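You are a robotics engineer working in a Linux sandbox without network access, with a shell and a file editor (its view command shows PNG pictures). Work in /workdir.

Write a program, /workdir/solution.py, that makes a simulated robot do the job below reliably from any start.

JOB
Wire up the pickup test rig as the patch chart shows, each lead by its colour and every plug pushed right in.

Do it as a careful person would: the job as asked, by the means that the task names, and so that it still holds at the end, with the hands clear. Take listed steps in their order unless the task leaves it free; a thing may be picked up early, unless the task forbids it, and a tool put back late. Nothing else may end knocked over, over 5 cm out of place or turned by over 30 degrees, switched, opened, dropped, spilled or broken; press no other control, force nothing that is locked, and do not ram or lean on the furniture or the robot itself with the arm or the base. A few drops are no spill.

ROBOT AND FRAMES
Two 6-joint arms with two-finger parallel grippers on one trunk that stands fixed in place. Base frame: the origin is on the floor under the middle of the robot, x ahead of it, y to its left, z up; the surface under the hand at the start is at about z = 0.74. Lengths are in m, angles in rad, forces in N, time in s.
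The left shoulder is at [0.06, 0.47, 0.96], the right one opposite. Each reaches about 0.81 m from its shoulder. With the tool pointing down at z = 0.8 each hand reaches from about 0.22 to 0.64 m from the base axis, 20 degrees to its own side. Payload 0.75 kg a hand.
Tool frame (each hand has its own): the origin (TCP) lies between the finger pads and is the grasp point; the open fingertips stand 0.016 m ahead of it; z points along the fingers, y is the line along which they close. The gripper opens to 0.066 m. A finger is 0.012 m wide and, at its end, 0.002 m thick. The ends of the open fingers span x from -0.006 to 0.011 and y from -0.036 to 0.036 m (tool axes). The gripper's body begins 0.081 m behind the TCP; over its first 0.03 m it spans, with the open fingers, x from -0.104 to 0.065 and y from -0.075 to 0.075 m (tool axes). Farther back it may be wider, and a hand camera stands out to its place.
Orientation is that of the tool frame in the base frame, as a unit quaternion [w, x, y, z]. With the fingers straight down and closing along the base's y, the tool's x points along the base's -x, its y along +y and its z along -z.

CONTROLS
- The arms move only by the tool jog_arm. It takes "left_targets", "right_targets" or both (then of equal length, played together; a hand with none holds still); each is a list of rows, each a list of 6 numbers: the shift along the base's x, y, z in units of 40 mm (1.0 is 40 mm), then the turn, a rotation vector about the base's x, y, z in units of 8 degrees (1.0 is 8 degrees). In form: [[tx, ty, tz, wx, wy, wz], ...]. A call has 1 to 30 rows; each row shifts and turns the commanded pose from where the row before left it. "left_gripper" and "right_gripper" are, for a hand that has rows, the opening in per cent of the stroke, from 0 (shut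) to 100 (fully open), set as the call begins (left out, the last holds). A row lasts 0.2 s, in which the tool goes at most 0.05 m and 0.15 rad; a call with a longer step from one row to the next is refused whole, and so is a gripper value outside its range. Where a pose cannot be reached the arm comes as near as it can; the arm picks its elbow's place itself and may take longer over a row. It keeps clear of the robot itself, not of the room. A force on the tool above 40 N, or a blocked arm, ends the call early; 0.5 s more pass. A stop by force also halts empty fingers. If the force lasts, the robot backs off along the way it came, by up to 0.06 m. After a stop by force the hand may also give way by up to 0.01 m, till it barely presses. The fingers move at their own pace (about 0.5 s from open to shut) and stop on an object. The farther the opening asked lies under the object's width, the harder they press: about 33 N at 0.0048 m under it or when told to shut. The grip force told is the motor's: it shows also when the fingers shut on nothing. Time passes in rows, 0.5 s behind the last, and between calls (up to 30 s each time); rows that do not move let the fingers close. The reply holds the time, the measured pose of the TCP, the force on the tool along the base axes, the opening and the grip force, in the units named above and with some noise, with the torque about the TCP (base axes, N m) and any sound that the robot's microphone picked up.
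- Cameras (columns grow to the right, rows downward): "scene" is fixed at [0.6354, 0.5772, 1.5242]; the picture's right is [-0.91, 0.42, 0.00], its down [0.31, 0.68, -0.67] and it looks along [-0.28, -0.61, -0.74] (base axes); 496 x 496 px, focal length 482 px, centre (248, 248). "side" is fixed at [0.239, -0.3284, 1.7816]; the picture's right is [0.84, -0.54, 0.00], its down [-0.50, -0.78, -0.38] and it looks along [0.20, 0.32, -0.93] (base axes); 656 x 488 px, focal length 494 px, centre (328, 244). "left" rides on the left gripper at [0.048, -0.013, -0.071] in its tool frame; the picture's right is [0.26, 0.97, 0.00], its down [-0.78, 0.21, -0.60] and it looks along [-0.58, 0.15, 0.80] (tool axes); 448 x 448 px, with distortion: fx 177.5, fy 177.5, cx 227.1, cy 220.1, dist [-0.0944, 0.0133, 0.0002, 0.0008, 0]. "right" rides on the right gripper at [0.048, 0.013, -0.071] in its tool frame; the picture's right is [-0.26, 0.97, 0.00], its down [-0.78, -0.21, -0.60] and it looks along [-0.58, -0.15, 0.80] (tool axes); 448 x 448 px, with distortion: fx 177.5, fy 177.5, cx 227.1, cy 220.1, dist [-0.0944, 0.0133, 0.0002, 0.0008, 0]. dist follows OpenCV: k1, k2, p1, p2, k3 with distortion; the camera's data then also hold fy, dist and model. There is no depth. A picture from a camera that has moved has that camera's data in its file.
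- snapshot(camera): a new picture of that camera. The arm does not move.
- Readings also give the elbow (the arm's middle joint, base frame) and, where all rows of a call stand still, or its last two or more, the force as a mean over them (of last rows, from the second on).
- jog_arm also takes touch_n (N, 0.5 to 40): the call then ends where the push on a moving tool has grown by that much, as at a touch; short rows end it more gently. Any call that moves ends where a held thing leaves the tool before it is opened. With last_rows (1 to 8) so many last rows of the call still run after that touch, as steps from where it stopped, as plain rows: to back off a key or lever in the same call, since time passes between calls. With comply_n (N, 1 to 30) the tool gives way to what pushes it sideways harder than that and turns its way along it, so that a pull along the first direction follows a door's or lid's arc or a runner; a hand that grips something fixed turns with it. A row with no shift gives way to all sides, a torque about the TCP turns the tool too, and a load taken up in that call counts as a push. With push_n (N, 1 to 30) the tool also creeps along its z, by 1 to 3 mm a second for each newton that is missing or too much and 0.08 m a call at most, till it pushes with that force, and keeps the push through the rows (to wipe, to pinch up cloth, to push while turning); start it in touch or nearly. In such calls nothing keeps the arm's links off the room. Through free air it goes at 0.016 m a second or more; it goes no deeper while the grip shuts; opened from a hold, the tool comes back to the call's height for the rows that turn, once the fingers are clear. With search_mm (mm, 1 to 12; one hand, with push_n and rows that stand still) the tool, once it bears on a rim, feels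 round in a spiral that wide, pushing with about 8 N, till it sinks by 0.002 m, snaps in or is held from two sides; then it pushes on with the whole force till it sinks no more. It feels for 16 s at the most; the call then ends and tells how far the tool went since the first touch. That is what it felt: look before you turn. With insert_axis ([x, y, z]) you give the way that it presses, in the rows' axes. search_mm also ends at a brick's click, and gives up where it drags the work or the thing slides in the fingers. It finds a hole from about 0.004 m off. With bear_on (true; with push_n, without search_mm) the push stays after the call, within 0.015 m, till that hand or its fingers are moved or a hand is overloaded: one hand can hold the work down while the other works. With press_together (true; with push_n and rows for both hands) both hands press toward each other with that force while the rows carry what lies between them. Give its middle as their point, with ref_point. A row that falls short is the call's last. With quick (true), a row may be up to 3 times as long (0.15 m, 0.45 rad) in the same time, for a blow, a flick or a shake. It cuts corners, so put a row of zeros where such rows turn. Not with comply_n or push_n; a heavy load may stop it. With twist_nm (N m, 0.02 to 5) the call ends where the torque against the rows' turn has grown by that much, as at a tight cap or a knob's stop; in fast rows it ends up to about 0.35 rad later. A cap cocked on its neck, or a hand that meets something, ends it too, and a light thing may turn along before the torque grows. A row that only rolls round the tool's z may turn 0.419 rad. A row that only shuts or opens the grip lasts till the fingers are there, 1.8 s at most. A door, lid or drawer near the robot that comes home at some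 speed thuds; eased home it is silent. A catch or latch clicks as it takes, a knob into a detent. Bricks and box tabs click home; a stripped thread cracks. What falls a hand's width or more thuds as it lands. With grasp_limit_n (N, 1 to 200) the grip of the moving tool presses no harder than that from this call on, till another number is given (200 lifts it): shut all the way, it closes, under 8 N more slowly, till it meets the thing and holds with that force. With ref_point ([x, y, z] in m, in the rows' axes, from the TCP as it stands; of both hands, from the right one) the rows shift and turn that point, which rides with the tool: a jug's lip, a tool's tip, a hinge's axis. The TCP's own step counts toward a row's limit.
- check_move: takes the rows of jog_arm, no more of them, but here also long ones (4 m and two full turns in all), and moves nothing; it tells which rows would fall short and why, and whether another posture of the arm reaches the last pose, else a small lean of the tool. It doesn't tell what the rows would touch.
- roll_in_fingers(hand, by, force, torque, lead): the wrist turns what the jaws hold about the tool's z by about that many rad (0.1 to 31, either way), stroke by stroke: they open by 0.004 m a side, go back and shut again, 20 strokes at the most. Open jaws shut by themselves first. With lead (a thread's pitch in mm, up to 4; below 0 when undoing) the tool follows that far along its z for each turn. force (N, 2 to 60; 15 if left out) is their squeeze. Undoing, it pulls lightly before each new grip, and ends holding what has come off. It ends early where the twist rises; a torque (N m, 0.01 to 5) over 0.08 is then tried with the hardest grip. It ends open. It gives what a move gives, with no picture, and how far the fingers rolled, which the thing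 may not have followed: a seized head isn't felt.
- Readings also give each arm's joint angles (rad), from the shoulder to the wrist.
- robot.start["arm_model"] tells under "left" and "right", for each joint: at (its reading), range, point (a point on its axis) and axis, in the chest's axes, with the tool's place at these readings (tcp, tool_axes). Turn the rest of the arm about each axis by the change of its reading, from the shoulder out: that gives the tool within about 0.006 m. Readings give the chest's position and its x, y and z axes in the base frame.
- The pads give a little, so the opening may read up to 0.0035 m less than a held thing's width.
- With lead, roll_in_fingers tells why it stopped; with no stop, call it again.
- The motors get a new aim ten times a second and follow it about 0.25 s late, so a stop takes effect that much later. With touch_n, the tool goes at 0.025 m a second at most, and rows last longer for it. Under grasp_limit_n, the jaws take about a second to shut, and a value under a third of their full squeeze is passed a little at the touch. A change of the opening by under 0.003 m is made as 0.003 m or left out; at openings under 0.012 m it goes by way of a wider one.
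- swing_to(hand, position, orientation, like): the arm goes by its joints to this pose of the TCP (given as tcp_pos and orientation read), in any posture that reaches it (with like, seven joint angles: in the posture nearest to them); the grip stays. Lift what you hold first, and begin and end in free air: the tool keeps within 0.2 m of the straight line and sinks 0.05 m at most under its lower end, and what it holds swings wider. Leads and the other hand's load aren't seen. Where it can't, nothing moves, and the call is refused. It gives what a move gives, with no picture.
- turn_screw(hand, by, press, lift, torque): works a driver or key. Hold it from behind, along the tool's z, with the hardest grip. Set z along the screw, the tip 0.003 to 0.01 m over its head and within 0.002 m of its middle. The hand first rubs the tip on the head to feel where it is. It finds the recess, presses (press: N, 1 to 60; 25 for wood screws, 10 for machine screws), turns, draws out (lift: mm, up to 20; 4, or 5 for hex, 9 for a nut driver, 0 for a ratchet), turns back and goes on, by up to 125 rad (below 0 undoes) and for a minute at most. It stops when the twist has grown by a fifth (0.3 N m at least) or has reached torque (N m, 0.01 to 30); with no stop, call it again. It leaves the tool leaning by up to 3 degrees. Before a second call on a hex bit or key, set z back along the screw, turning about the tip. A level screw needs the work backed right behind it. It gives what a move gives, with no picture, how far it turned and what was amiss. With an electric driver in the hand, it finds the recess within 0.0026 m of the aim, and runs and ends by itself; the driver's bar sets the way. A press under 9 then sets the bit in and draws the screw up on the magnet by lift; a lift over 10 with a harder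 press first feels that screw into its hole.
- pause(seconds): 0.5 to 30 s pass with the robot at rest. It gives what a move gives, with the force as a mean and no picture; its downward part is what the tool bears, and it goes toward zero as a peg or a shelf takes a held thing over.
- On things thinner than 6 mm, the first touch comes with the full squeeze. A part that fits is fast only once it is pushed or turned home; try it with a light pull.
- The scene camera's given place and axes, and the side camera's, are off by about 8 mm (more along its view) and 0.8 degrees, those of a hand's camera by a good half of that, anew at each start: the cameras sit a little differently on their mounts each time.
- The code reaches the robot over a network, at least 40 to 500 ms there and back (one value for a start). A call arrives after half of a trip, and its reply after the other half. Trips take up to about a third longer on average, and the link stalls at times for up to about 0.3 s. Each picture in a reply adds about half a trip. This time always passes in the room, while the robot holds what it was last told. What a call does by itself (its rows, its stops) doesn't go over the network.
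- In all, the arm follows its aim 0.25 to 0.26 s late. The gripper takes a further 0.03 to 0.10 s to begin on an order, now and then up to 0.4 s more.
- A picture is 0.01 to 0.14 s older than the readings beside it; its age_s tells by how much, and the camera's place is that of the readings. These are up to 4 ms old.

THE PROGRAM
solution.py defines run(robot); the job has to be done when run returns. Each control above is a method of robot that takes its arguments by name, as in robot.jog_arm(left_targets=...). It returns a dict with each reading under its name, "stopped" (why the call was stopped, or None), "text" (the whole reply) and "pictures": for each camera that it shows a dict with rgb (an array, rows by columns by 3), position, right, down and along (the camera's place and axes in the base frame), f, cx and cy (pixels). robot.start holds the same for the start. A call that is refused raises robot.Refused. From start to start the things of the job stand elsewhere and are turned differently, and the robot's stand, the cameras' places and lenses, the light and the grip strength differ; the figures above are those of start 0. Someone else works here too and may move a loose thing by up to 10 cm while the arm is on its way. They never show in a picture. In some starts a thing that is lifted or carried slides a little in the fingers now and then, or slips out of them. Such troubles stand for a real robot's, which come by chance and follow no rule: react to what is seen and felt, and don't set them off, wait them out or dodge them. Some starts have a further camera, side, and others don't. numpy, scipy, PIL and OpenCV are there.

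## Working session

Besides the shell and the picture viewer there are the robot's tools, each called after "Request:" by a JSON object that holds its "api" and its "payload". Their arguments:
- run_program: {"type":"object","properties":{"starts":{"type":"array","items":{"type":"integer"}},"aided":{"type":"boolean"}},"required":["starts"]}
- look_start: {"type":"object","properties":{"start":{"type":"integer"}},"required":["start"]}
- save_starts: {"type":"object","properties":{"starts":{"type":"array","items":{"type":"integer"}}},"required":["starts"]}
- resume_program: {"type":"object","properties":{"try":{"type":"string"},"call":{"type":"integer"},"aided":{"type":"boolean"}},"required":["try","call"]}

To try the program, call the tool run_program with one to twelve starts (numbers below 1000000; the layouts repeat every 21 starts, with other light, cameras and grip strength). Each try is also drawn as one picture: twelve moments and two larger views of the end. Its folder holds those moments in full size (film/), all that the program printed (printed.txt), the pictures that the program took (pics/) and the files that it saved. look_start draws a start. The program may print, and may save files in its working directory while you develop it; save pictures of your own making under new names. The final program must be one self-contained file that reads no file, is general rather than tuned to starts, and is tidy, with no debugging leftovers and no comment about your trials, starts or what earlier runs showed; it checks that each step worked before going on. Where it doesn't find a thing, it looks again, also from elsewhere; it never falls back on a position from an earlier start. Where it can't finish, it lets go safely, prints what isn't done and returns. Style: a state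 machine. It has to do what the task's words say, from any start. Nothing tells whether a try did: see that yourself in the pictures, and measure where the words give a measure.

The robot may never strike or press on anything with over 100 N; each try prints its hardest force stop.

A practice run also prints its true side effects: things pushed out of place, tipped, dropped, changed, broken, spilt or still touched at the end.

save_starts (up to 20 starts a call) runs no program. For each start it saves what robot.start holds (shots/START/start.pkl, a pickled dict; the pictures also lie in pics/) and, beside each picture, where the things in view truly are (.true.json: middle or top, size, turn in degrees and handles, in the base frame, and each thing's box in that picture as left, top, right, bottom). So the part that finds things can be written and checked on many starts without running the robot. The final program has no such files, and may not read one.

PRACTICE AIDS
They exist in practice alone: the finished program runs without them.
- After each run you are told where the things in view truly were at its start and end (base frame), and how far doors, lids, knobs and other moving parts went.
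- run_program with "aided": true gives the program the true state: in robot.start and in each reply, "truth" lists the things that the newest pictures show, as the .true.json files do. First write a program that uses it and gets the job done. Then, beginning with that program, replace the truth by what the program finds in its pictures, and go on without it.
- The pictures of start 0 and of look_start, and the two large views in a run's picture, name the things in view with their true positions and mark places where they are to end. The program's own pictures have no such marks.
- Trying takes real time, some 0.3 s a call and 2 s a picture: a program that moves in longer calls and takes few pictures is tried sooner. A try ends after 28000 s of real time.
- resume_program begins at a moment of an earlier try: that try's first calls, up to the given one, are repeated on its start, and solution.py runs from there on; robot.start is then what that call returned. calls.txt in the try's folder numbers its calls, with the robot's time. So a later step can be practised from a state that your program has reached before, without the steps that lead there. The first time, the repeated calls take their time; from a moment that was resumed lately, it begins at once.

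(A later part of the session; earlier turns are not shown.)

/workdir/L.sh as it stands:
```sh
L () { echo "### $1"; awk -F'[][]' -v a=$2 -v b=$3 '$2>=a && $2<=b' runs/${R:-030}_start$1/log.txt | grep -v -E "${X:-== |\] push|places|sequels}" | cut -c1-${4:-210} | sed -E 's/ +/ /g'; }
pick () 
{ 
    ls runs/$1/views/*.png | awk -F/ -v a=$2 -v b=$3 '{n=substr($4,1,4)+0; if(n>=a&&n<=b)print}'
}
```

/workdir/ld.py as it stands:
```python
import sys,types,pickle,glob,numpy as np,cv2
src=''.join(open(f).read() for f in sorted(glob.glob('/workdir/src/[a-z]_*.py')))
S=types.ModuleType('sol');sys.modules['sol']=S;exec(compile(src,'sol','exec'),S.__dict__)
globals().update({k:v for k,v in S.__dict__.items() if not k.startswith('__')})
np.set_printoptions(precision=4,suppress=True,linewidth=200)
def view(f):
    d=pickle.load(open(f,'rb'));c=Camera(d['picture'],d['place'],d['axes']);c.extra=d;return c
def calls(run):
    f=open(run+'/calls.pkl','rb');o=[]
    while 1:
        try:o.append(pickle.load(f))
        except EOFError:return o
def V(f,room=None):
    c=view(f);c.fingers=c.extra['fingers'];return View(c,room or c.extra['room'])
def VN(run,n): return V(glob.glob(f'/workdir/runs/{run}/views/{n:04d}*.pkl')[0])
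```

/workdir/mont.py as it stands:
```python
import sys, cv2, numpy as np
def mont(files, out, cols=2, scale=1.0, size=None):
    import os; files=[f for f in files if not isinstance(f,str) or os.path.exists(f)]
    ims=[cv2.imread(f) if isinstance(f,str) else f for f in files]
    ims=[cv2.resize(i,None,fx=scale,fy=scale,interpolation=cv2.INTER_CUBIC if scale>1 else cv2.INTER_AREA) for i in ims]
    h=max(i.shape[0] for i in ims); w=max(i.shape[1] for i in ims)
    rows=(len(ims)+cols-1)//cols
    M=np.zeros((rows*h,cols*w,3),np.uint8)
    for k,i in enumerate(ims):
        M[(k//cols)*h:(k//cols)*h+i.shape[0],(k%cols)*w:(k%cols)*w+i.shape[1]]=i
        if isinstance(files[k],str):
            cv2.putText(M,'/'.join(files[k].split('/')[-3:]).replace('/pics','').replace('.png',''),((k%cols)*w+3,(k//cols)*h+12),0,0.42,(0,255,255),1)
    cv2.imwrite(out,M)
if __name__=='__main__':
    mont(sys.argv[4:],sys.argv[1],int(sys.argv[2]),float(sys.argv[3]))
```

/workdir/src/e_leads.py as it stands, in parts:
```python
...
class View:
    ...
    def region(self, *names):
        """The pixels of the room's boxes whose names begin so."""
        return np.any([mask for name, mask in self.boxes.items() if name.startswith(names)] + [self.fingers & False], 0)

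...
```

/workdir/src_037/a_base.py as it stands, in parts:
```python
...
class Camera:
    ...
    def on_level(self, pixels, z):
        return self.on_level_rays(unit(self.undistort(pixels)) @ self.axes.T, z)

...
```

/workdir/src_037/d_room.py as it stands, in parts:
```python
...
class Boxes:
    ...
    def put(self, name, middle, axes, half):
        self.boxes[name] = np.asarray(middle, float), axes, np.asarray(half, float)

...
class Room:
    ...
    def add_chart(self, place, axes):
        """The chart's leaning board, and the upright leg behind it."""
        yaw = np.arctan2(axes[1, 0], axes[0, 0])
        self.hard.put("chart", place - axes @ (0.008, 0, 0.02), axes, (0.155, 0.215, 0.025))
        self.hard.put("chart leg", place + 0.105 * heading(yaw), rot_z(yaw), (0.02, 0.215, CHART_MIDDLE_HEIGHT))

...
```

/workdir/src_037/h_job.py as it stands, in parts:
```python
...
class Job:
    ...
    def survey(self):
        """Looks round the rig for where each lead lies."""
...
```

```bash
cd /workdir; python3 sm.py 037; for s in $(seq 33 44); do echo -n "$s:[$(cat runs/037_start$s/printed.txt 2>/dev/null)] "; done; echo; grep -h SETBACK runs/037_*/log.txt | sed -E 's/^\[[0-9]+\] //' | cut -c1-110 | sort | uniq -c | sort -rn; python3 mont.py /tmp/m.png 4 0.95 $(for s in $(seq 33 44); do ls runs/037_start$s/views/*_scene.png | tail -1; done) && echo ok
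```

```text
## 037_start33 1279.6 81!LEFT st sn NECK; x6 st sn S1; 200!LEFT st sn S2; sn MIDDLE; sn S3; st sn BRIDGE; sn SOUT; st sn VIN; lay sn METER; sn TOUT; 529!LEFT st sn VOUT; sn TIN;
## 037_start34 1317.1 sn NECK; sn S1; sn gap1.7 S2; sn MIDDLE; sn S3; lay lay st sn BRIDGE; 339:REFLY sn SOUT; sn VIN; lay sn METER; st sn TOUT; lay 534!LEFT sn VOUT; sn TIN;
## 037_start35 1379.0 st sn NECK; x3 sn S1; st sn gap2.0 S2; sn MIDDLE; sn S3; sn BRIDGE; lay st sn SOUT; sn VIN; lay st sn METER; x3 sn TOUT; lay sn TIN; sn VOUT;
## 037_start36 1180.7 x5 sn NECK; st sn S1; x4 sn gap2.5 S2; sn MIDDLE; 246!LEFT sn S3; sn BRIDGE; sn SOUT; x3 sn VIN; x3 sn METER; st sn TOUT; lay sn TIN; st sn VOUT;
## 037_start37 1363.9 x5 st sn NECK; sn S1; st sn S2; sn MIDDLE; x3 sn S3; st sn BRIDGE; lay sn gap4.8 SOUT; 463!nohole lay st sn VIN; sn METER; sn TOUT; lay sn TIN; st sn VOUT;
## 037_start38 1395.7 x3 sn S1; x3 sn NECK; 154!noway 160!noway 166!noway 172!noway x3 sn gap2.3 S2; st sn MIDDLE; sn S3; x5 sn BRIDGE; lay st sn SOUT; st sn VIN; x3 sn METER; st sn TOUT; lay sn TIN; sn VOUT;
## 037_start39 1333.6 x6 st sn NECK; sn S1; 178!LEFT st sn S2; sn MIDDLE; sn S3; st sn BRIDGE; sn SOUT; sn VIN; st sn METER; st sn TOUT; lay lay 524!badgrip lay sn TIN; x3 st sn VOUT;
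## 037_start40 1313.8 sn NECK; sn S1; x4 sn S2; 170!missed x9 st sn MIDDLE; lay st sn S3; st sn BRIDGE; x5 st sn SOUT; sn VIN; sn METER; sn TOUT; lay sn TIN; st sn VOUT;
## 037_start41 1491.8 sn NECK; sn S1; sn S2; 176!LEFT st sn MIDDLE; 214:REFLY 232!LEFT st sn S3; sn BRIDGE; st sn SOUT; x5 st sn VIN; 406!notthere 421!badgrip lay 423!LEFT st sn METER; sn TOUT; lay sn TIN; x3 sn VOUT;
## 037_start42 1339.8 sn NECK; sn S1; 144!LEFT st sn S2; 227!nohole lay sn MIDDLE; sn gap5.8 S3; st sn BRIDGE; 362:REFLY sn VIN; sn SOUT; lay sn METER; sn TOUT; lay 502!a pose was out of reach lay sn TIN; sn VOUT;
## 037_start43 1383.5 sn NECK; sn S1; st sn gap2.0 S2; st 209!the plug is not in its socket 237!badgrip lay st sn MIDDLE; sn S3; st sn BRIDGE; sn SOUT; sn VIN; lay sn METER; sn TOUT; lay 564:REFLY sn TIN; st sn VOUT;
## 037_start44 1605.5 sn NECK; sn S1; 127!LEFT st st sn S2; 209!notthere sn MIDDLE; sn S3; st sn BRIDGE; st sn SOUT; sn VIN; st sn METER; st sn TOUT; lay sn TIN; st sn VOUT;
33:[] 34:[] 35:[] 36:[] 37:[] 38:[] 39:[] 40:[] 41:[] 42:[] 43:[] 44:[] 
      4 SETBACK white found no way to take the plug 
      1 SETBACK yellow the plug lies badly in the fingers 
      1 SETBACK yellow stopped in row 3 (right hand): the held thing left the tool; the commanded pose is now the meas
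      1 SETBACK yellow stopped in row 20 (left hand): the held thing left the tool; the commanded pose is now the meas
      1 SETBACK yellow a pose was out of reach 
      1 SETBACK white the plug lies badly in the fingers 
      1 SETBACK white the plug is not where it was 
      1 SETBACK white the plug is not in its socket 
      1 SETBACK white the pin did not find the socket 
      1 SETBACK white the fingers missed the plug 
      1 SETBACK white stopped in row 7 (right hand): the held thing left the tool; the commanded pose is now the measu
      1 SETBACK white stopped in row 22 (right hand): the held thing left the tool; the commanded pose is now the meas
      1 SETBACK white stopped in row 21 (right hand): the held thing left the tool; the commanded pose is now the meas
      1 SETBACK white stopped in row 21 (left hand): the held thing left the tool; the commanded pose is now the measu
      1 SETBACK white stopped in row 19 (right hand): the held thing left the tool; the commanded pose is now the meas
      1 SETBACK red stopped in row 19 (left hand): the held thing left the tool; the commanded pose is now the measure
      1 SETBACK purple the plug lies badly in the fingers 
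      1 SETBACK purple the plug is not where it was 
      1 SETBACK purple stopped in row 1 (right hand): the held thing left the tool; the commanded pose is now the meas
      1 SETBACK green the pin did not find the socket 
      1 SETBACK blue stopped in row 5 (left hand): the held thing left the tool; the commanded pose is now the measure
      1 SETBACK blue stopped in row 21 (left hand): the held thing left the tool; the commanded pose is now the measur
ok
```

View /tmp/m.png

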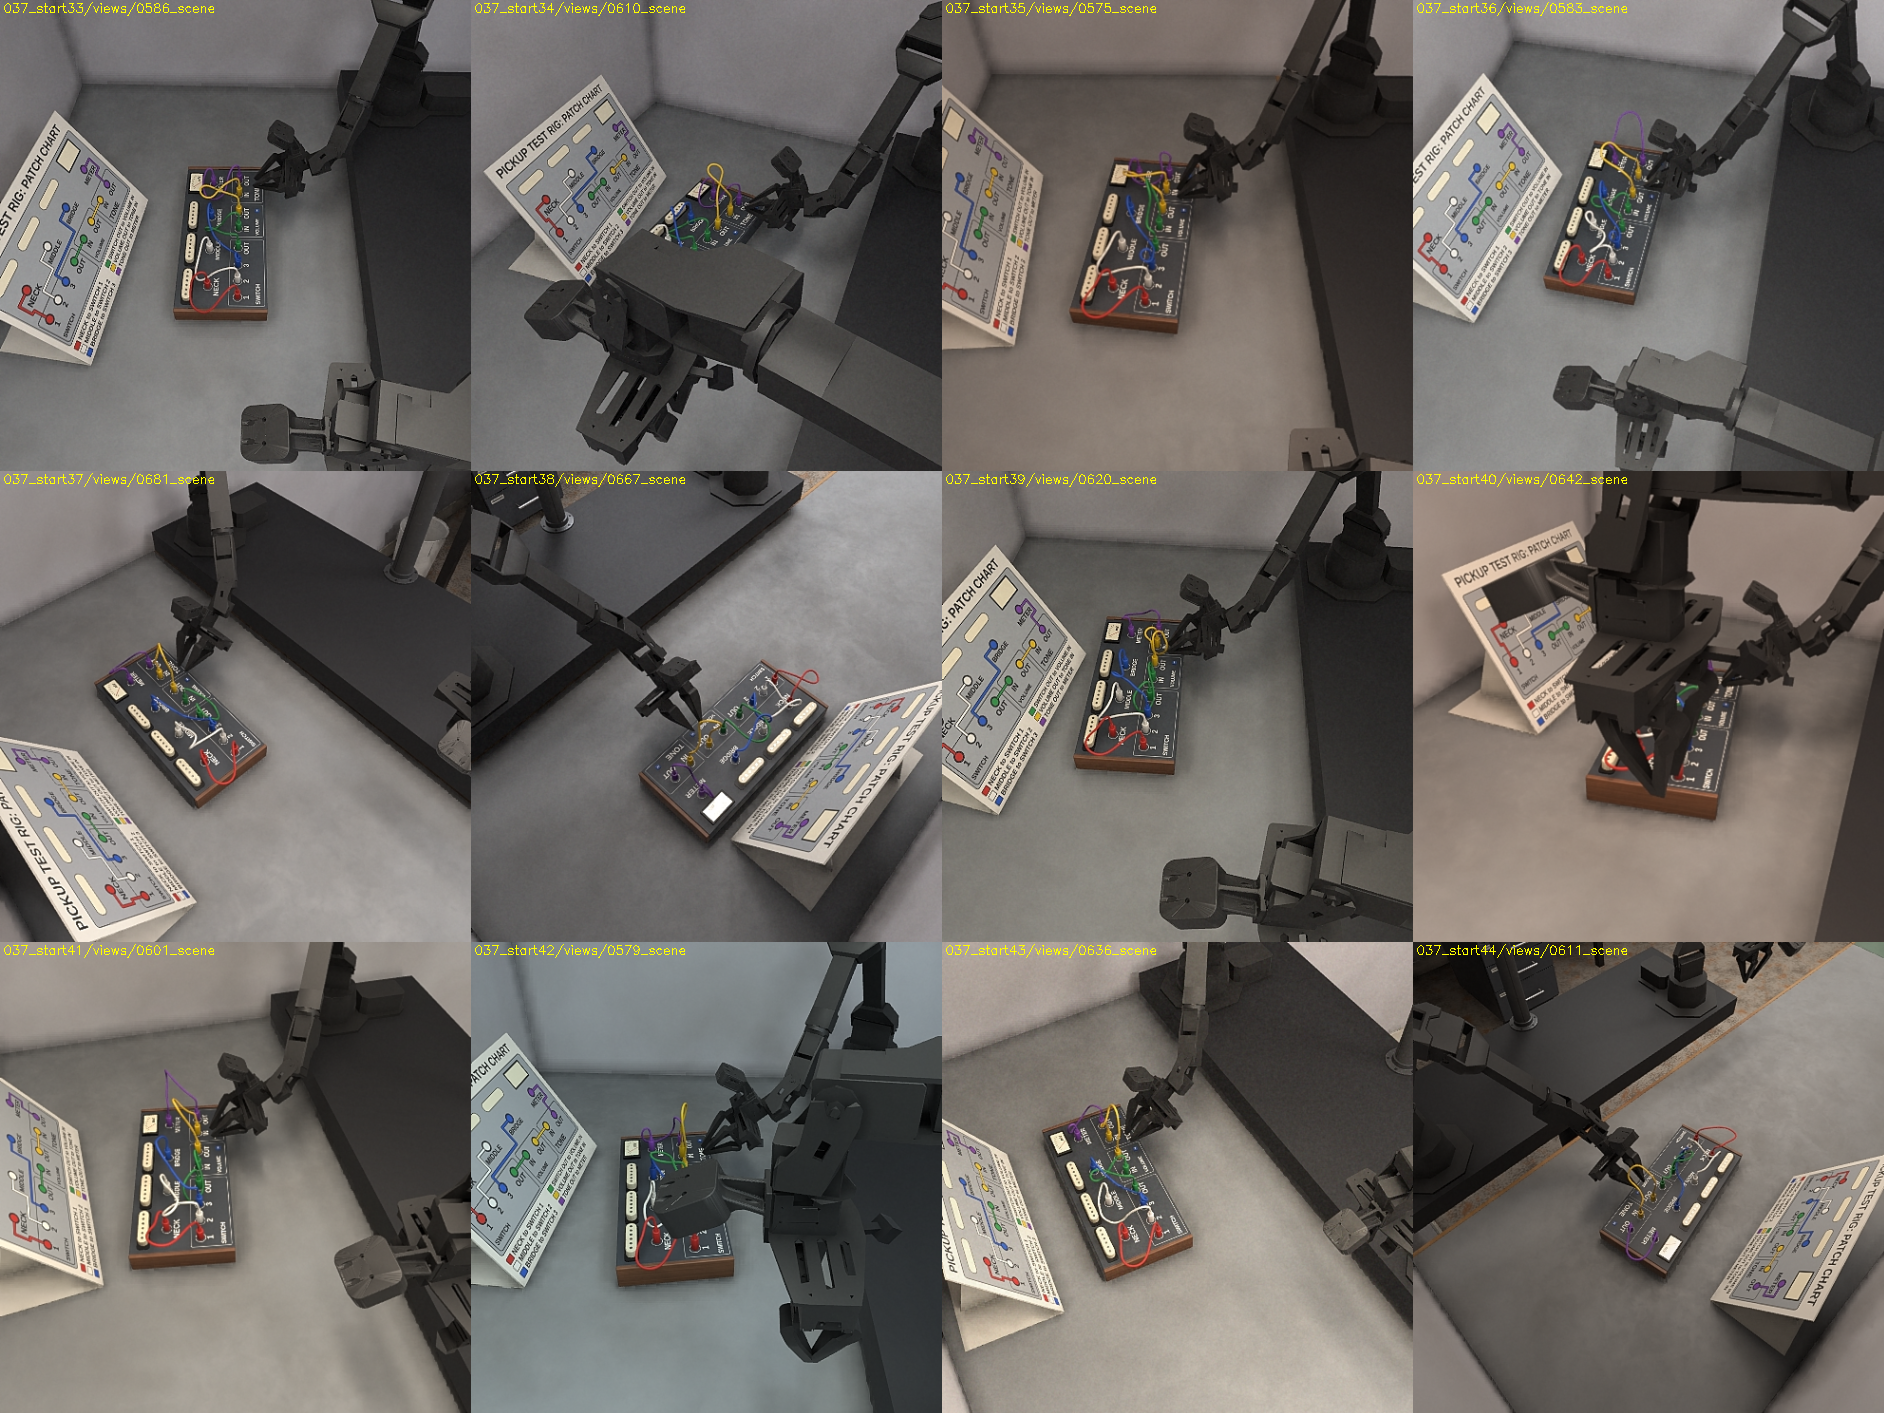

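```bash
cd /workdir && . L.sh; X='== |\] push|sequels|hole|cords|peck|PINERR|inhand'; R=037 L 38 140 196 250;  R=037 L 42 478 522 200; R=037 L 39 478 545 170; python3 mont.py /tmp/m.png 3 1.2 $(pick 037_start38 146 182 | head -9) && echo ok
```

```text
### 38
[147] SNAP NECK attempt 1
[150] standing 0
[150] SEATED NECK attempt 1
[154] guesses ['<[203.4 256.7 -36. ] yaw -174 dip 0.0 s 0.89>', '<[268.8 258.2 -36. ] yaw -4 dip -0.0 s 0.84>']
[154] places 40 [(0.9, [-175.0, 30.0], 85), (0.9, [-175.0, 90.0], 85), (1.0, [-175.0, -30.0], 85), (1.0, [-175.0, -90.0], 85), (1.0, [-175.0, -90.0], -85), (1.1, [-175.0, 150.0], 85)]
[154] SETBACK white found no way to take the plug 
[158] guesses ['<[202.4 257.1 -36. ] yaw -175 dip 0.0 s 0.88>', '<[273.2 258.9 -36. ] yaw -1 dip -0.0 s 0.86>']
[160] plugs ['<[199.7 257.7 -34.6] yaw -170 dip 9.9 s 0.86>', '<[250.3 261.8 -29. ] yaw 4 dip -10.9 s 0.82>'] ['<[199.8 257.5 -34.7] yaw -173 dip 10.7 s 0.86>', '<[250.3 261.9 -29.2] yaw 6 dip -9.2 s 0.82>']
[160] places 40 [(1.3, [-175.0, 30.0], 85), (1.3, [-175.0, -30.0], 85), (1.3, [-175.0, 90.0], 85), (1.4, [-175.0, -90.0], 85), (1.4, [-175.0, 150.0], 85), (1.4, [-175.0, 210.0], 85)]
[160] SETBACK white found no way to take the plug 
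[164] guesses ['<[202. 257.2 -36. ] yaw -175 dip 0.0 s 0.89>', '<[269.6 258.2 -36. ] yaw -5 dip -0.0 s 0.86>']
[166] plugs ['<[198.2 258. -33.7] yaw -170 dip 10.2 s 0.86>', '<[255.2 261.5 -29.2] yaw 5 dip -17.1 s 0.82>'] ['<[198.2 258. -33.9] yaw -172 dip 9.9 s 0.86>', '<[255.3 261.2 -29.4] yaw 7 dip -16.0 s 0.82>']
[166] places 40 [(1.2, [-175.0, 90.0], 85), (1.3, [-175.0, 30.0], 85), (1.3, [-175.0, -90.0], 85), (1.3, [-175.0, -30.0], 85), (1.4, [-155.0, -90.0], 85), (1.4, [-175.0, -90.0], -85)]
[166] SETBACK white found no way to take the plug 
[170] guesses ['<[202.4 257.4 -36. ] yaw -175 dip 0.0 s 0.90>', '<[267.8 258.6 -36. ] yaw -3 dip -0.0 s 0.86>']
[172] plugs ['<[198.4 258.2 -33.8] yaw -171 dip 9.5 s 0.87>', '<[249.6 261.5 -29.5] yaw 4 dip -13.0 s 0.82>'] ['<[198.4 258. -34. ] yaw -173 dip 8.5 s 0.87>', '<[249.7 261.1 -29.8] yaw 6 dip -10.8 s 0.82>']
[172] places 40 [(1.8, [-175.0, 210.0], 85), (1.8, [-155.0, 30.0], 85), (1.8, [-175.0, -30.0], 85), (1.8, [-175.0, 30.0], 85), (1.9, [-155.0, -90.0], 85), (1.9, [-175.0, -90.0], 85)]
[172] SETBACK white found no way to take the plug 
[176] guesses ['<[271. 258.2 -36. ] yaw -3 dip -0.0 s 0.86>']
[178] guesses []
[180] guesses []
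[182] guesses []
[184] guesses []
[186] guesses []
[188] guesses []
[191] guesses ['<[-163.7 -178.2 -36. ] yaw 71 dip -0.0 s 0.94>', '<[-201.5 -164.9 -36. ] yaw 71 dip -0.0 s 0.92>']
[193] plugs ['<[-202.4 -165.8 -37.3] yaw 71 dip -0.2 s 0.93>', '<[-164.4 -179.1 -36.9] yaw 71 dip -0.2 s 0.94>'] ['<[-202.2 -165.8 -37.1] yaw 71 dip -0.2 s 0.93>', '<[-164.5 -179.1 -36.5] yaw 71 dip -0.1 s 0.94>']
[193] plan 16 1.96 <[-202.2 -165.8 -37.1] yaw 71 dip -0.2 s 0.93> right tilt 37 z [ 0.215 0.5652 -0.7964] rest None
### 42
[485] SNAP TONE OUT attempt 1
[488] standing 0
[488] SEATED TONE OUT attempt 1
[492] guesses ['<[118.4 247.5 -36. ] yaw -91 dip -0.0 s 0.94>', '<[158.2 246.2 -36. ] yaw -91 dip -0.0 s 0.93>']
[492] places 40 [(0.8, [-175.0, -90.0], 85), (0.8, [-175.0, -150.0], 85), (0.8, [-155.0, -150.0], 85), (0.8, [-175.0, -30.0], 85), (0.8, [-155.0, -90.0], 85), (0.8, [-155.0, -210.0], 85)]
[492] plan 139 4.78 <[118.4 247.5 -36. ] yaw -91 dip -0.0 s 0.94> left tilt 0 z [-0. -0. -1.] rest <[-175. 30. -32.] yaw 85 dip -0.0 s 0.00>
[496] measure <[118.3 247.7 -35.5] yaw -91 dip 0.1 s 0.93> <[118.3 247.7 -35.3] yaw -92 dip -0.2 s 0.93> shift [-0.2 0.1 -0.7] base [np.float64(0.72)]
[500] width 0.0108 30.9 passes 1 miss [-0.4 0.4 0.1]
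[502] SETBACK yellow a pose was out of reach 
[502] places 40 [(0.8, [-175.0, -90.0], 85), (0.8, [-175.0, -150.0], 85), (0.8, [-155.0, -150.0], 85), (0.8, [-175.0, -30.0], 85), (0.8, [-155.0, -90.0], 85), (0.8, [-155.0, -210.0], 85)]
[510] guesses ['<[-177.8 31.9 -36. ] yaw 80 dip 0.0 s 0.94>', '<[-34.6 -35.7 6. ] yaw -99 dip 0.0 s 0.84>', '<[ -72.8 -103.1 -25.5] yaw -19 dip 0.0 s 0.82>', '<[-21.1 7.7 6. ] yaw -104 dip -
[512] plugs ['<[-177.7 32. -35.4] yaw 80 dip -0.5 s 0.93>'] ['<[-177.7 32. -35.6] yaw 80 dip 0.1 s 0.93>']
[512] plan 24 3.08 <[-177.7 32. -35.6] yaw 80 dip 0.1 s 0.93> right tilt 37 z [-0.0005 0.6006 -0.7995] rest None
[517] measure <[-177.8 33.9 -34.1] yaw 79 dip -0.4 s 0.95> <[-178. 33.9 -33.8] yaw 80 dip -0.9 s 0.95> shift [ 1.8 -0.6 -1.8] base [np.float64(0.6)]
[522] width 0.0111 30.9 passes 2 miss [ 0.4 -0. -1. ]
### 39
[483] width 0.0027 29.1 passes 2 miss [0.9 1.5 5.4]
[494] guesses ['<[-218.8 -1.7 -36. ] yaw 175 dip -0.0 s 0.93>', '<[-219.5 -63.9 -36. ] yaw -167 dip -0.0 s 0.93>', '<[-175.5 -9.2 -36. ] yaw 123 dip 0.0 s 0.58>']
[496] plugs ['<[-219.6 -64. -36.6] yaw -167 dip -1.0 s 0.94>', '<[-218.8 -1.6 -36.3] yaw 175 dip -1.8 s 0.94>'] ['<[-219.7 -63.8 -35.9] yaw -167 dip 0.8 s 0.94>',
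[496] places 40 [(0.9, [-175.0, -90.0], 85), (1.0, [-175.0, -210.0], -85), (1.0, [-155.0, -150.0], 85), (1.0, [-175.0, -150.0], 85), (1.0, [-175.0, -210.0], 85), (1.0, [-
[496] plan 205 6.08 <[-218.7 -1.4 -35.8] yaw 175 dip -0.8 s 0.94> right tilt -15 z [ 0.2448 -0.0142 -0.9695] rest <[-175. -90. -32.] yaw 85 dip -0.0 s 0.00>
[498] measure <[-218.2 -1.8 -36.1] yaw 174 dip -2.7 s 0.93> <[-218.2 -2.1 -36.4] yaw 175 dip -0.9 s 0.93> shift [-0.6 -0.6 0.6] base [np.float64(0.51)]
[502] width 0.0103 30.0 passes 1 miss [-1.5 0.8 0.3]
[512] guesses ['<[-205. -176.4 -36. ] yaw -48 dip -0.0 s 0.93>', '<[-170.1 -98.7 -36. ] yaw 22 dip 0.0 s 0.90>', '<[-222. -90.8 -36. ] yaw 20 dip 0.0 s 0.81>', '<[
[514] plugs ['<[-204.6 -176.5 -35.2] yaw -49 dip -1.1 s 0.94>', '<[-169.7 -97.7 -32.8] yaw 15 dip 16.0 s 0.93>', '<[-223.5 -91.7 -40. ] yaw 21 dip 2.1 s 0.64>'] ['<[
[514] plan 80 3.14 <[-169.8 -97.5 -32.9] yaw 15 dip 18.1 s 0.93> right tilt 42 z [ 0.4499 -0.0685 -0.8904] rest None
[519] measure <[-169.8 -98.2 -32.9] yaw 15 dip 18.4 s 0.94> <[-169.8 -98. -32.7] yaw 15 dip 17.5 s 0.94> shift [-0.2 0.5 -0. ] base [np.float64(0.72)]
[523] width 0.0099 29.6 passes 1 miss [ 0.4 0.2 -0.2]
[524] SETBACK yellow the plug lies badly in the fingers 
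[525] places 40 [(1.2, [-155.0, -150.0], 85), (1.3, [-175.0, -150.0], 85), (1.4, [-175.0, -270.0], 85), (1.4, [-155.0, -210.0], 85), (1.4, [-155.0, -270.0], 85), (1.5, [-
[535] guesses ['<[-141.3 -305.2 -36. ] yaw -33 dip -0.0 s 0.92>', '<[-151.4 -184. -36. ] yaw 67 dip -0.0 s 0.90>']
[537] plugs ['<[-141. -305.2 -35.1] yaw -34 dip 0.4 s 0.92>'] ['<[-141. -305.1 -34.8] yaw -35 dip 0.3 s 0.92>']
[537] plan 30 2.97 <[-141. -305.1 -34.8] yaw -35 dip 0.3 s 0.92> right tilt 42 z [ 0.5546 -0.367 -0.7468] rest None
[542] measure <[-141.8 -305.1 -35.6] yaw -34 dip -1.2 s 0.93> <[-141.7 -305. -35.6] yaw -34 dip 0.2 s 0.93> shift [-0.7 0.3 0.8] base [np.float64(0.74)]
ok
```

View /tmp/m.png

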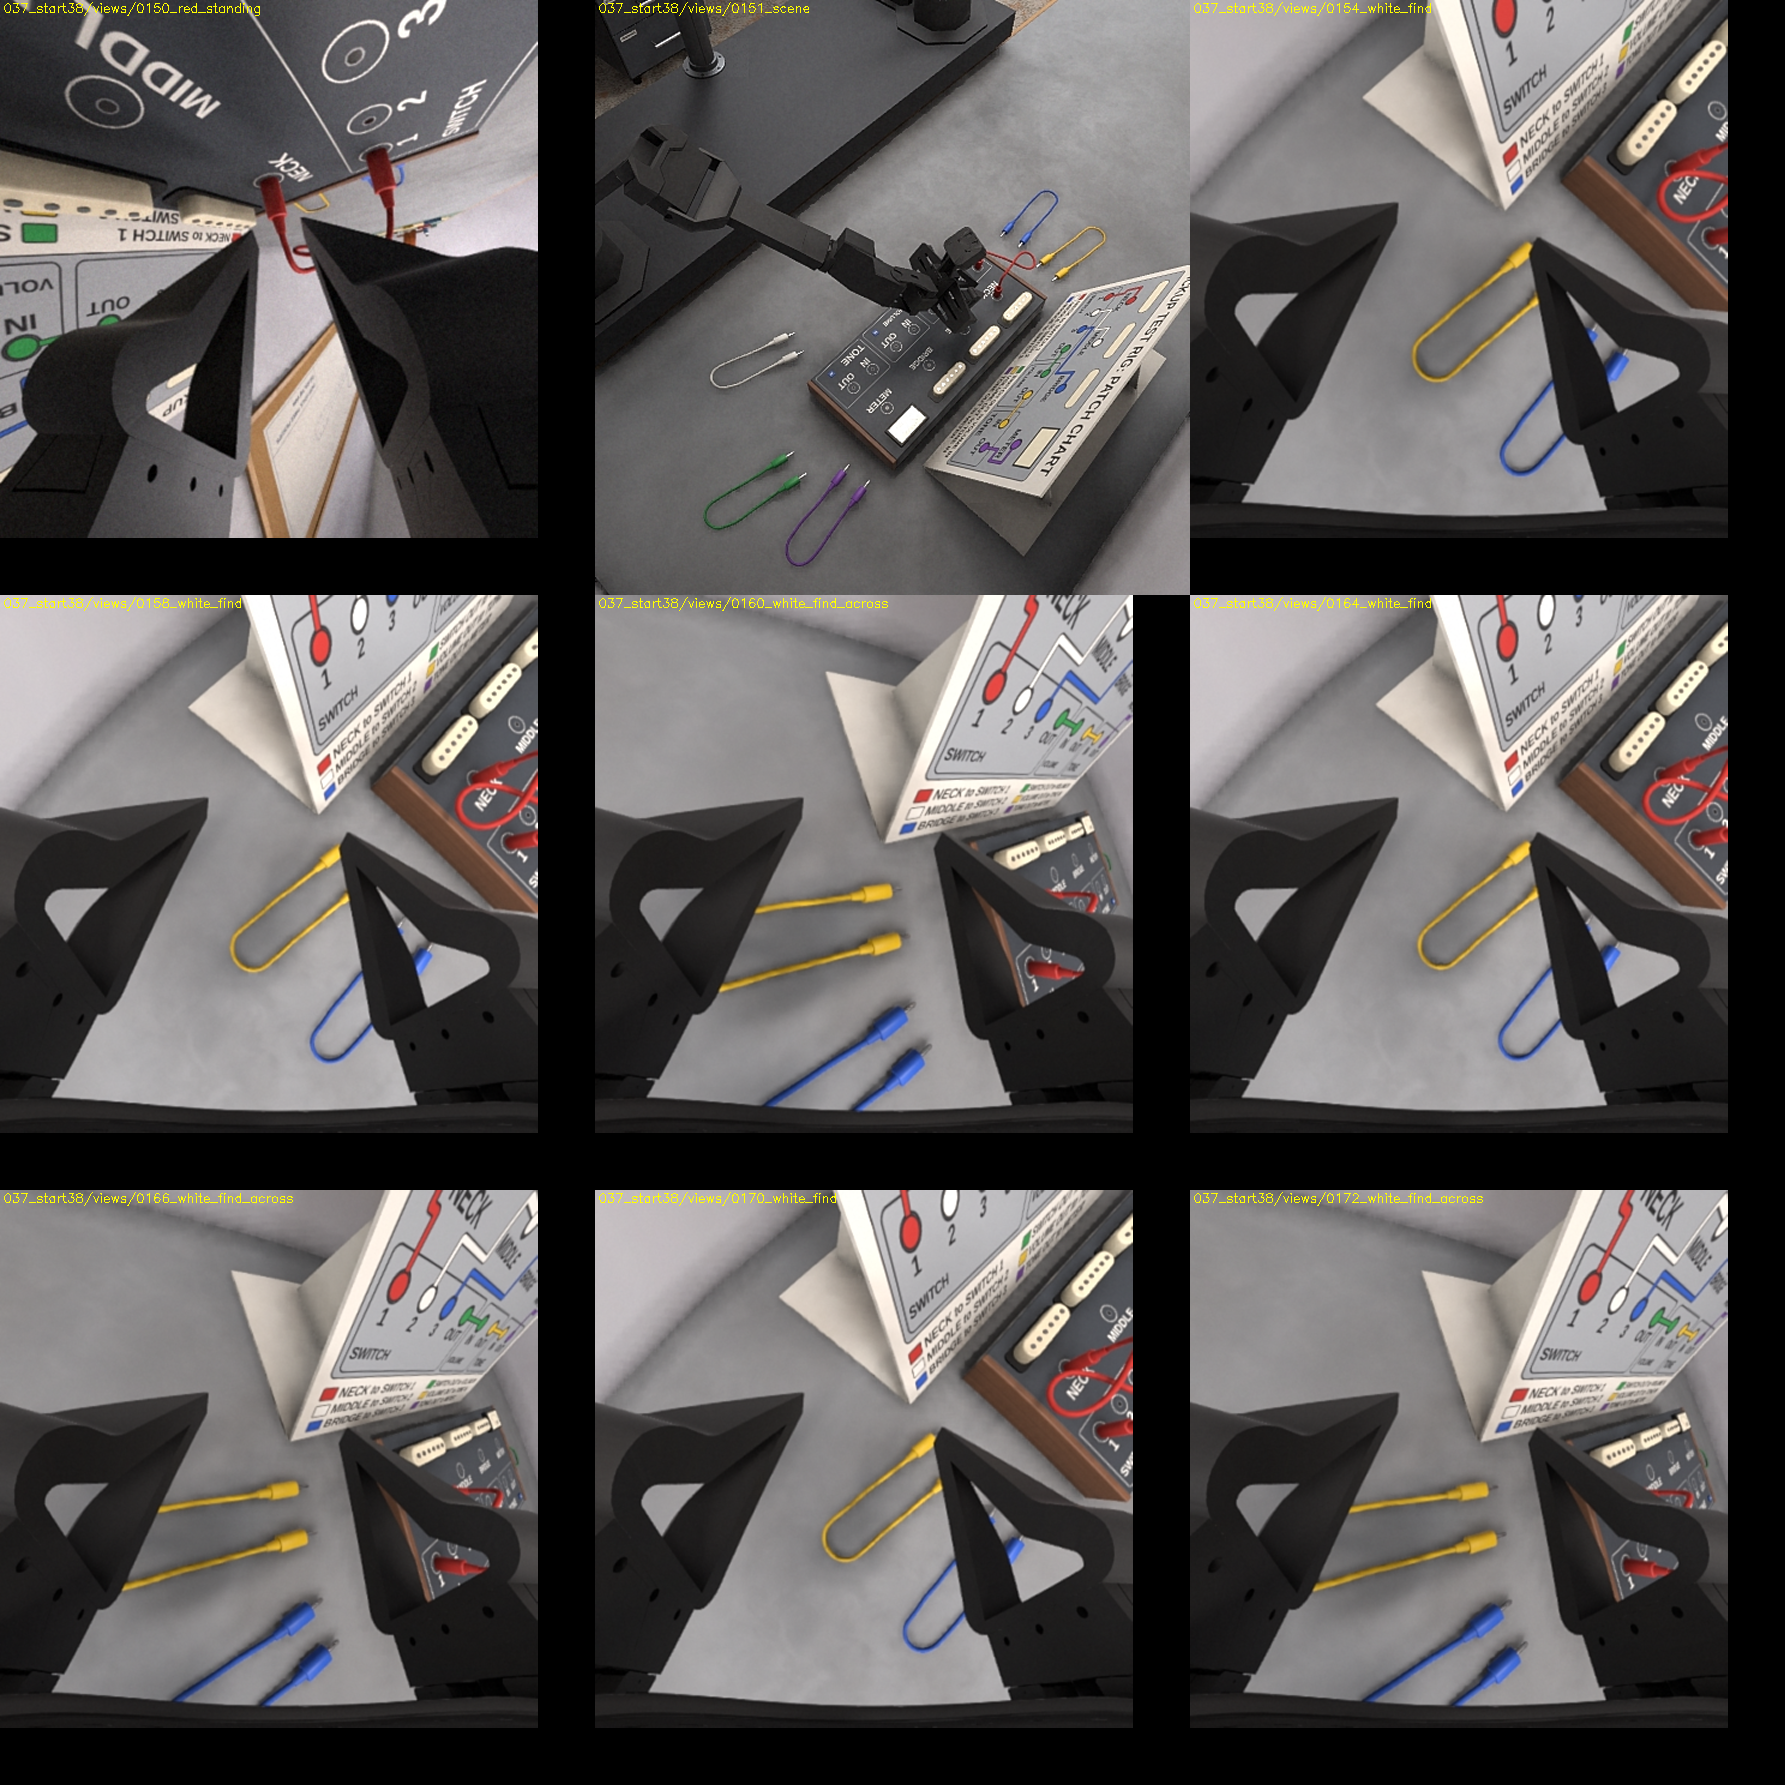

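```bash
cd /workdir && grep -h '\] survey' runs/037_start38/log.txt | cut -c1-600; grep -n 'survey' -A3 runs/037_start38/log.txt | head -0; for f in runs/03[0-7]_start*/log.txt; do grep '\] survey' $f | grep -o "'white': [0-9.]*[,}]" | tr '\n' ' '; done; echo; sed -n 1,60p src/f_chart.py
```

```text
[50] survey {'white': array([0.7585, 0.0944, 0.7468]), 'green': array([ 0.5452, -0.4738,  0.7468]), 'purple': array([ 0.6331, -0.419 ,  0.7468]), 'blue': array([0.5078, 0.1422, 0.7468]), 'yellow': array([0.6452, 0.1224, 0.7468])} {'white': 0.61, 'green': 0.72, 'purple': 0.73, 'blue': 0.73, 'yellow': 0.7}
'white': 0.64, 'white': 0.69, 'white': 0.72, 'white': 0.72, 'white': 0.6, 'white': 0.72, 'white': 0.63, 'white': 0.58, 'white': 0.6, 'white': 0.71, 'white': 0.61, 'white': 0.61, 'white': 0.68, 'white': 0.54, 'white': 0.65, 'white': 0.72, 'white': 0.63, 'white': 0.61, 'white': 0.66, 'white': 0.62, 'white': 0.69, 'white': 0.58, 'white': 0.57, 'white': 0.69, 'white': 0.67, 'white': 0.51, 'white': 0.63, 'white': 0.58, 'white': 0.6, 'white': 0.6, 'white': 0.69, 'white': 0.66, 'white': 0.68, 'white': 0.57, 'white': 0.65, 'white': 0.71, 'white': 0.7, 'white': 0.72, 'white': 0.72, 'white': 0.62, 'white': 0.72, 'white': 0.61, 'white': 0.6, 'white': 0.66, 'white': 0.68, 'white': 0.66, 'white': 0.52, 'white': 0.63, 
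# ---------------------------------------------------------------- the chart
# It shows the panel a little enlarged on a leaning board, with a dot of the lead's colour on each socket.

CHART_SCALE, CHART_LEAN, CHART_MIDDLE_HEIGHT = 1.036, rad(60), 0.14
CHART_DOTS = CHART_SCALE * np.array([(*place, 0) for place in SOCKETS.values()])


def coloured_dots(view):
    """The colours and the pixels of the round coloured spots in a view."""
    colours, pixels = [], []
    for colour in HUES:
        image = cv2.GaussianBlur(view.colour_map(colour), (0, 0), 1.6)
        peaks = np.argwhere((image == cv2.dilate(image, np.ones((7, 7), np.uint8))) & (image > 0.4))
        colours += [colour] * len(peaks)
        pixels += list(peaks[:, ::-1])
    return colours, np.array(pixels, float).reshape(-1, 2)


def read_wiring(view, table):
    """Each lead's two sockets and the chart's place and axes, or None where the view does not show them all."""
    camera = view.camera
    colours, pixels = coloured_dots(view)
    if len(pixels) < 2 * len(HUES):
        return None
    marks = np.ones(camera.rgb.shape[:2], np.uint8)
    marks[tuple(pixels.astype(int).T[::-1])] = 0
    nearness = np.exp(-(cv2.distanceTransform(marks, cv2.DIST_L2, 5) / 5) ** 2)
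    places = plane_grid(0.55, 0.95, -0.45, 0.35, table + CHART_MIDDLE_HEIGHT, 0.006).reshape(-1, 1, 3)
    guesses = []
    for yaw in rad(np.arange(-40, 41, 4)):
        axes = rot_z(yaw) @ rot_y(-CHART_LEAN)
        scores = camera.sample(places + CHART_DOTS @ axes.T, nearness).sum(1)
        guesses.append((scores.max(), places[scores.argmax(), 0], axes))
    _, place, axes = max(guesses, key=lambda guess: guess[0])

    def offsets(change):
        dots = camera.project(place + change[:3] + CHART_DOTS @ (rot(change[3:]) @ axes).T)
        return dots[:, None] - pixels

    def nearest(change):
        every = offsets(change)
        return every[np.arange(len(every)), norm(every, axis=2).argmin(1)].ravel()

    change = robust_fit(nearest, np.zeros(6), np.zeros(6), [0.02] * 3 + [0.1] * 3, (4, 3, 2, 2, 1.5, 1.5))[0]
    wiring = {}
    for name, distances in zip(SOCKETS, norm(offsets(change), axis=2)):
        wiring.setdefault(colours[distances.argmin()] if distances.min() < 3 else "white", []).append(name)
    if len(wiring) != len(HUES) + 1 or any(len(names) != 2 for names in wiring.values()):
        return None
    return wiring, place + change[:3], rot(change[3:]) @ axes
```

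```bash
cd /workdir && cat > t50.py <<'E'
from ld import *
S.say=lambda *a:None
v=VN('037_start38',154);room=v.room
m,axes,half=room.hard.boxes['chart leg'];place=m-0.105*axes[:,0]
for px in ((144,81),(262,173)):
    print((v.camera.on_level(px,room.table)-place)@axes)
v=VN('037_start38',160)
for px in ((193,64),(242,207)):
    print((v.camera.on_level(px,room.table)-place)@axes)
tiles=[]
for s in (33,35,38,40,42,44):
  for f in sorted(glob.glob(f'runs/037_start{s}/views/*survey.pkl'))[::3]:
    v=V(f);room=v.room
    m,axes,half=room.hard.boxes['chart leg'];place=m-0.105*axes[:,0]
    room.hard.put('chart foot',np.r_[(place+0.035*axes[:,0])[:2],room.table],axes,(0.12,0.215,0.002))
    v=V(f,room);im=v.camera.rgb[...,::-1].copy()
    for n,c in (('chart',(0,0,255)),('chart foot',(0,255,0))):
        cs,_=cv2.findContours(v.region(n).astype(np.uint8),cv2.RETR_LIST,cv2.CHAIN_APPROX_NONE);cv2.drawContours(im,cs,-1,c,1)
    tiles.append(im)
cv2.imwrite('/tmp/m.png',np.vstack([np.hstack(tiles[i:i+4]) for i in range(0,12,4)]))
E
python3 t50.py
```

```text
[ 0.1153  0.2113 -0.1418]
[-0.0772  0.2087 -0.1418]
[ 0.1153  0.2094 -0.1418]
[-0.0795  0.2076 -0.1418]
```

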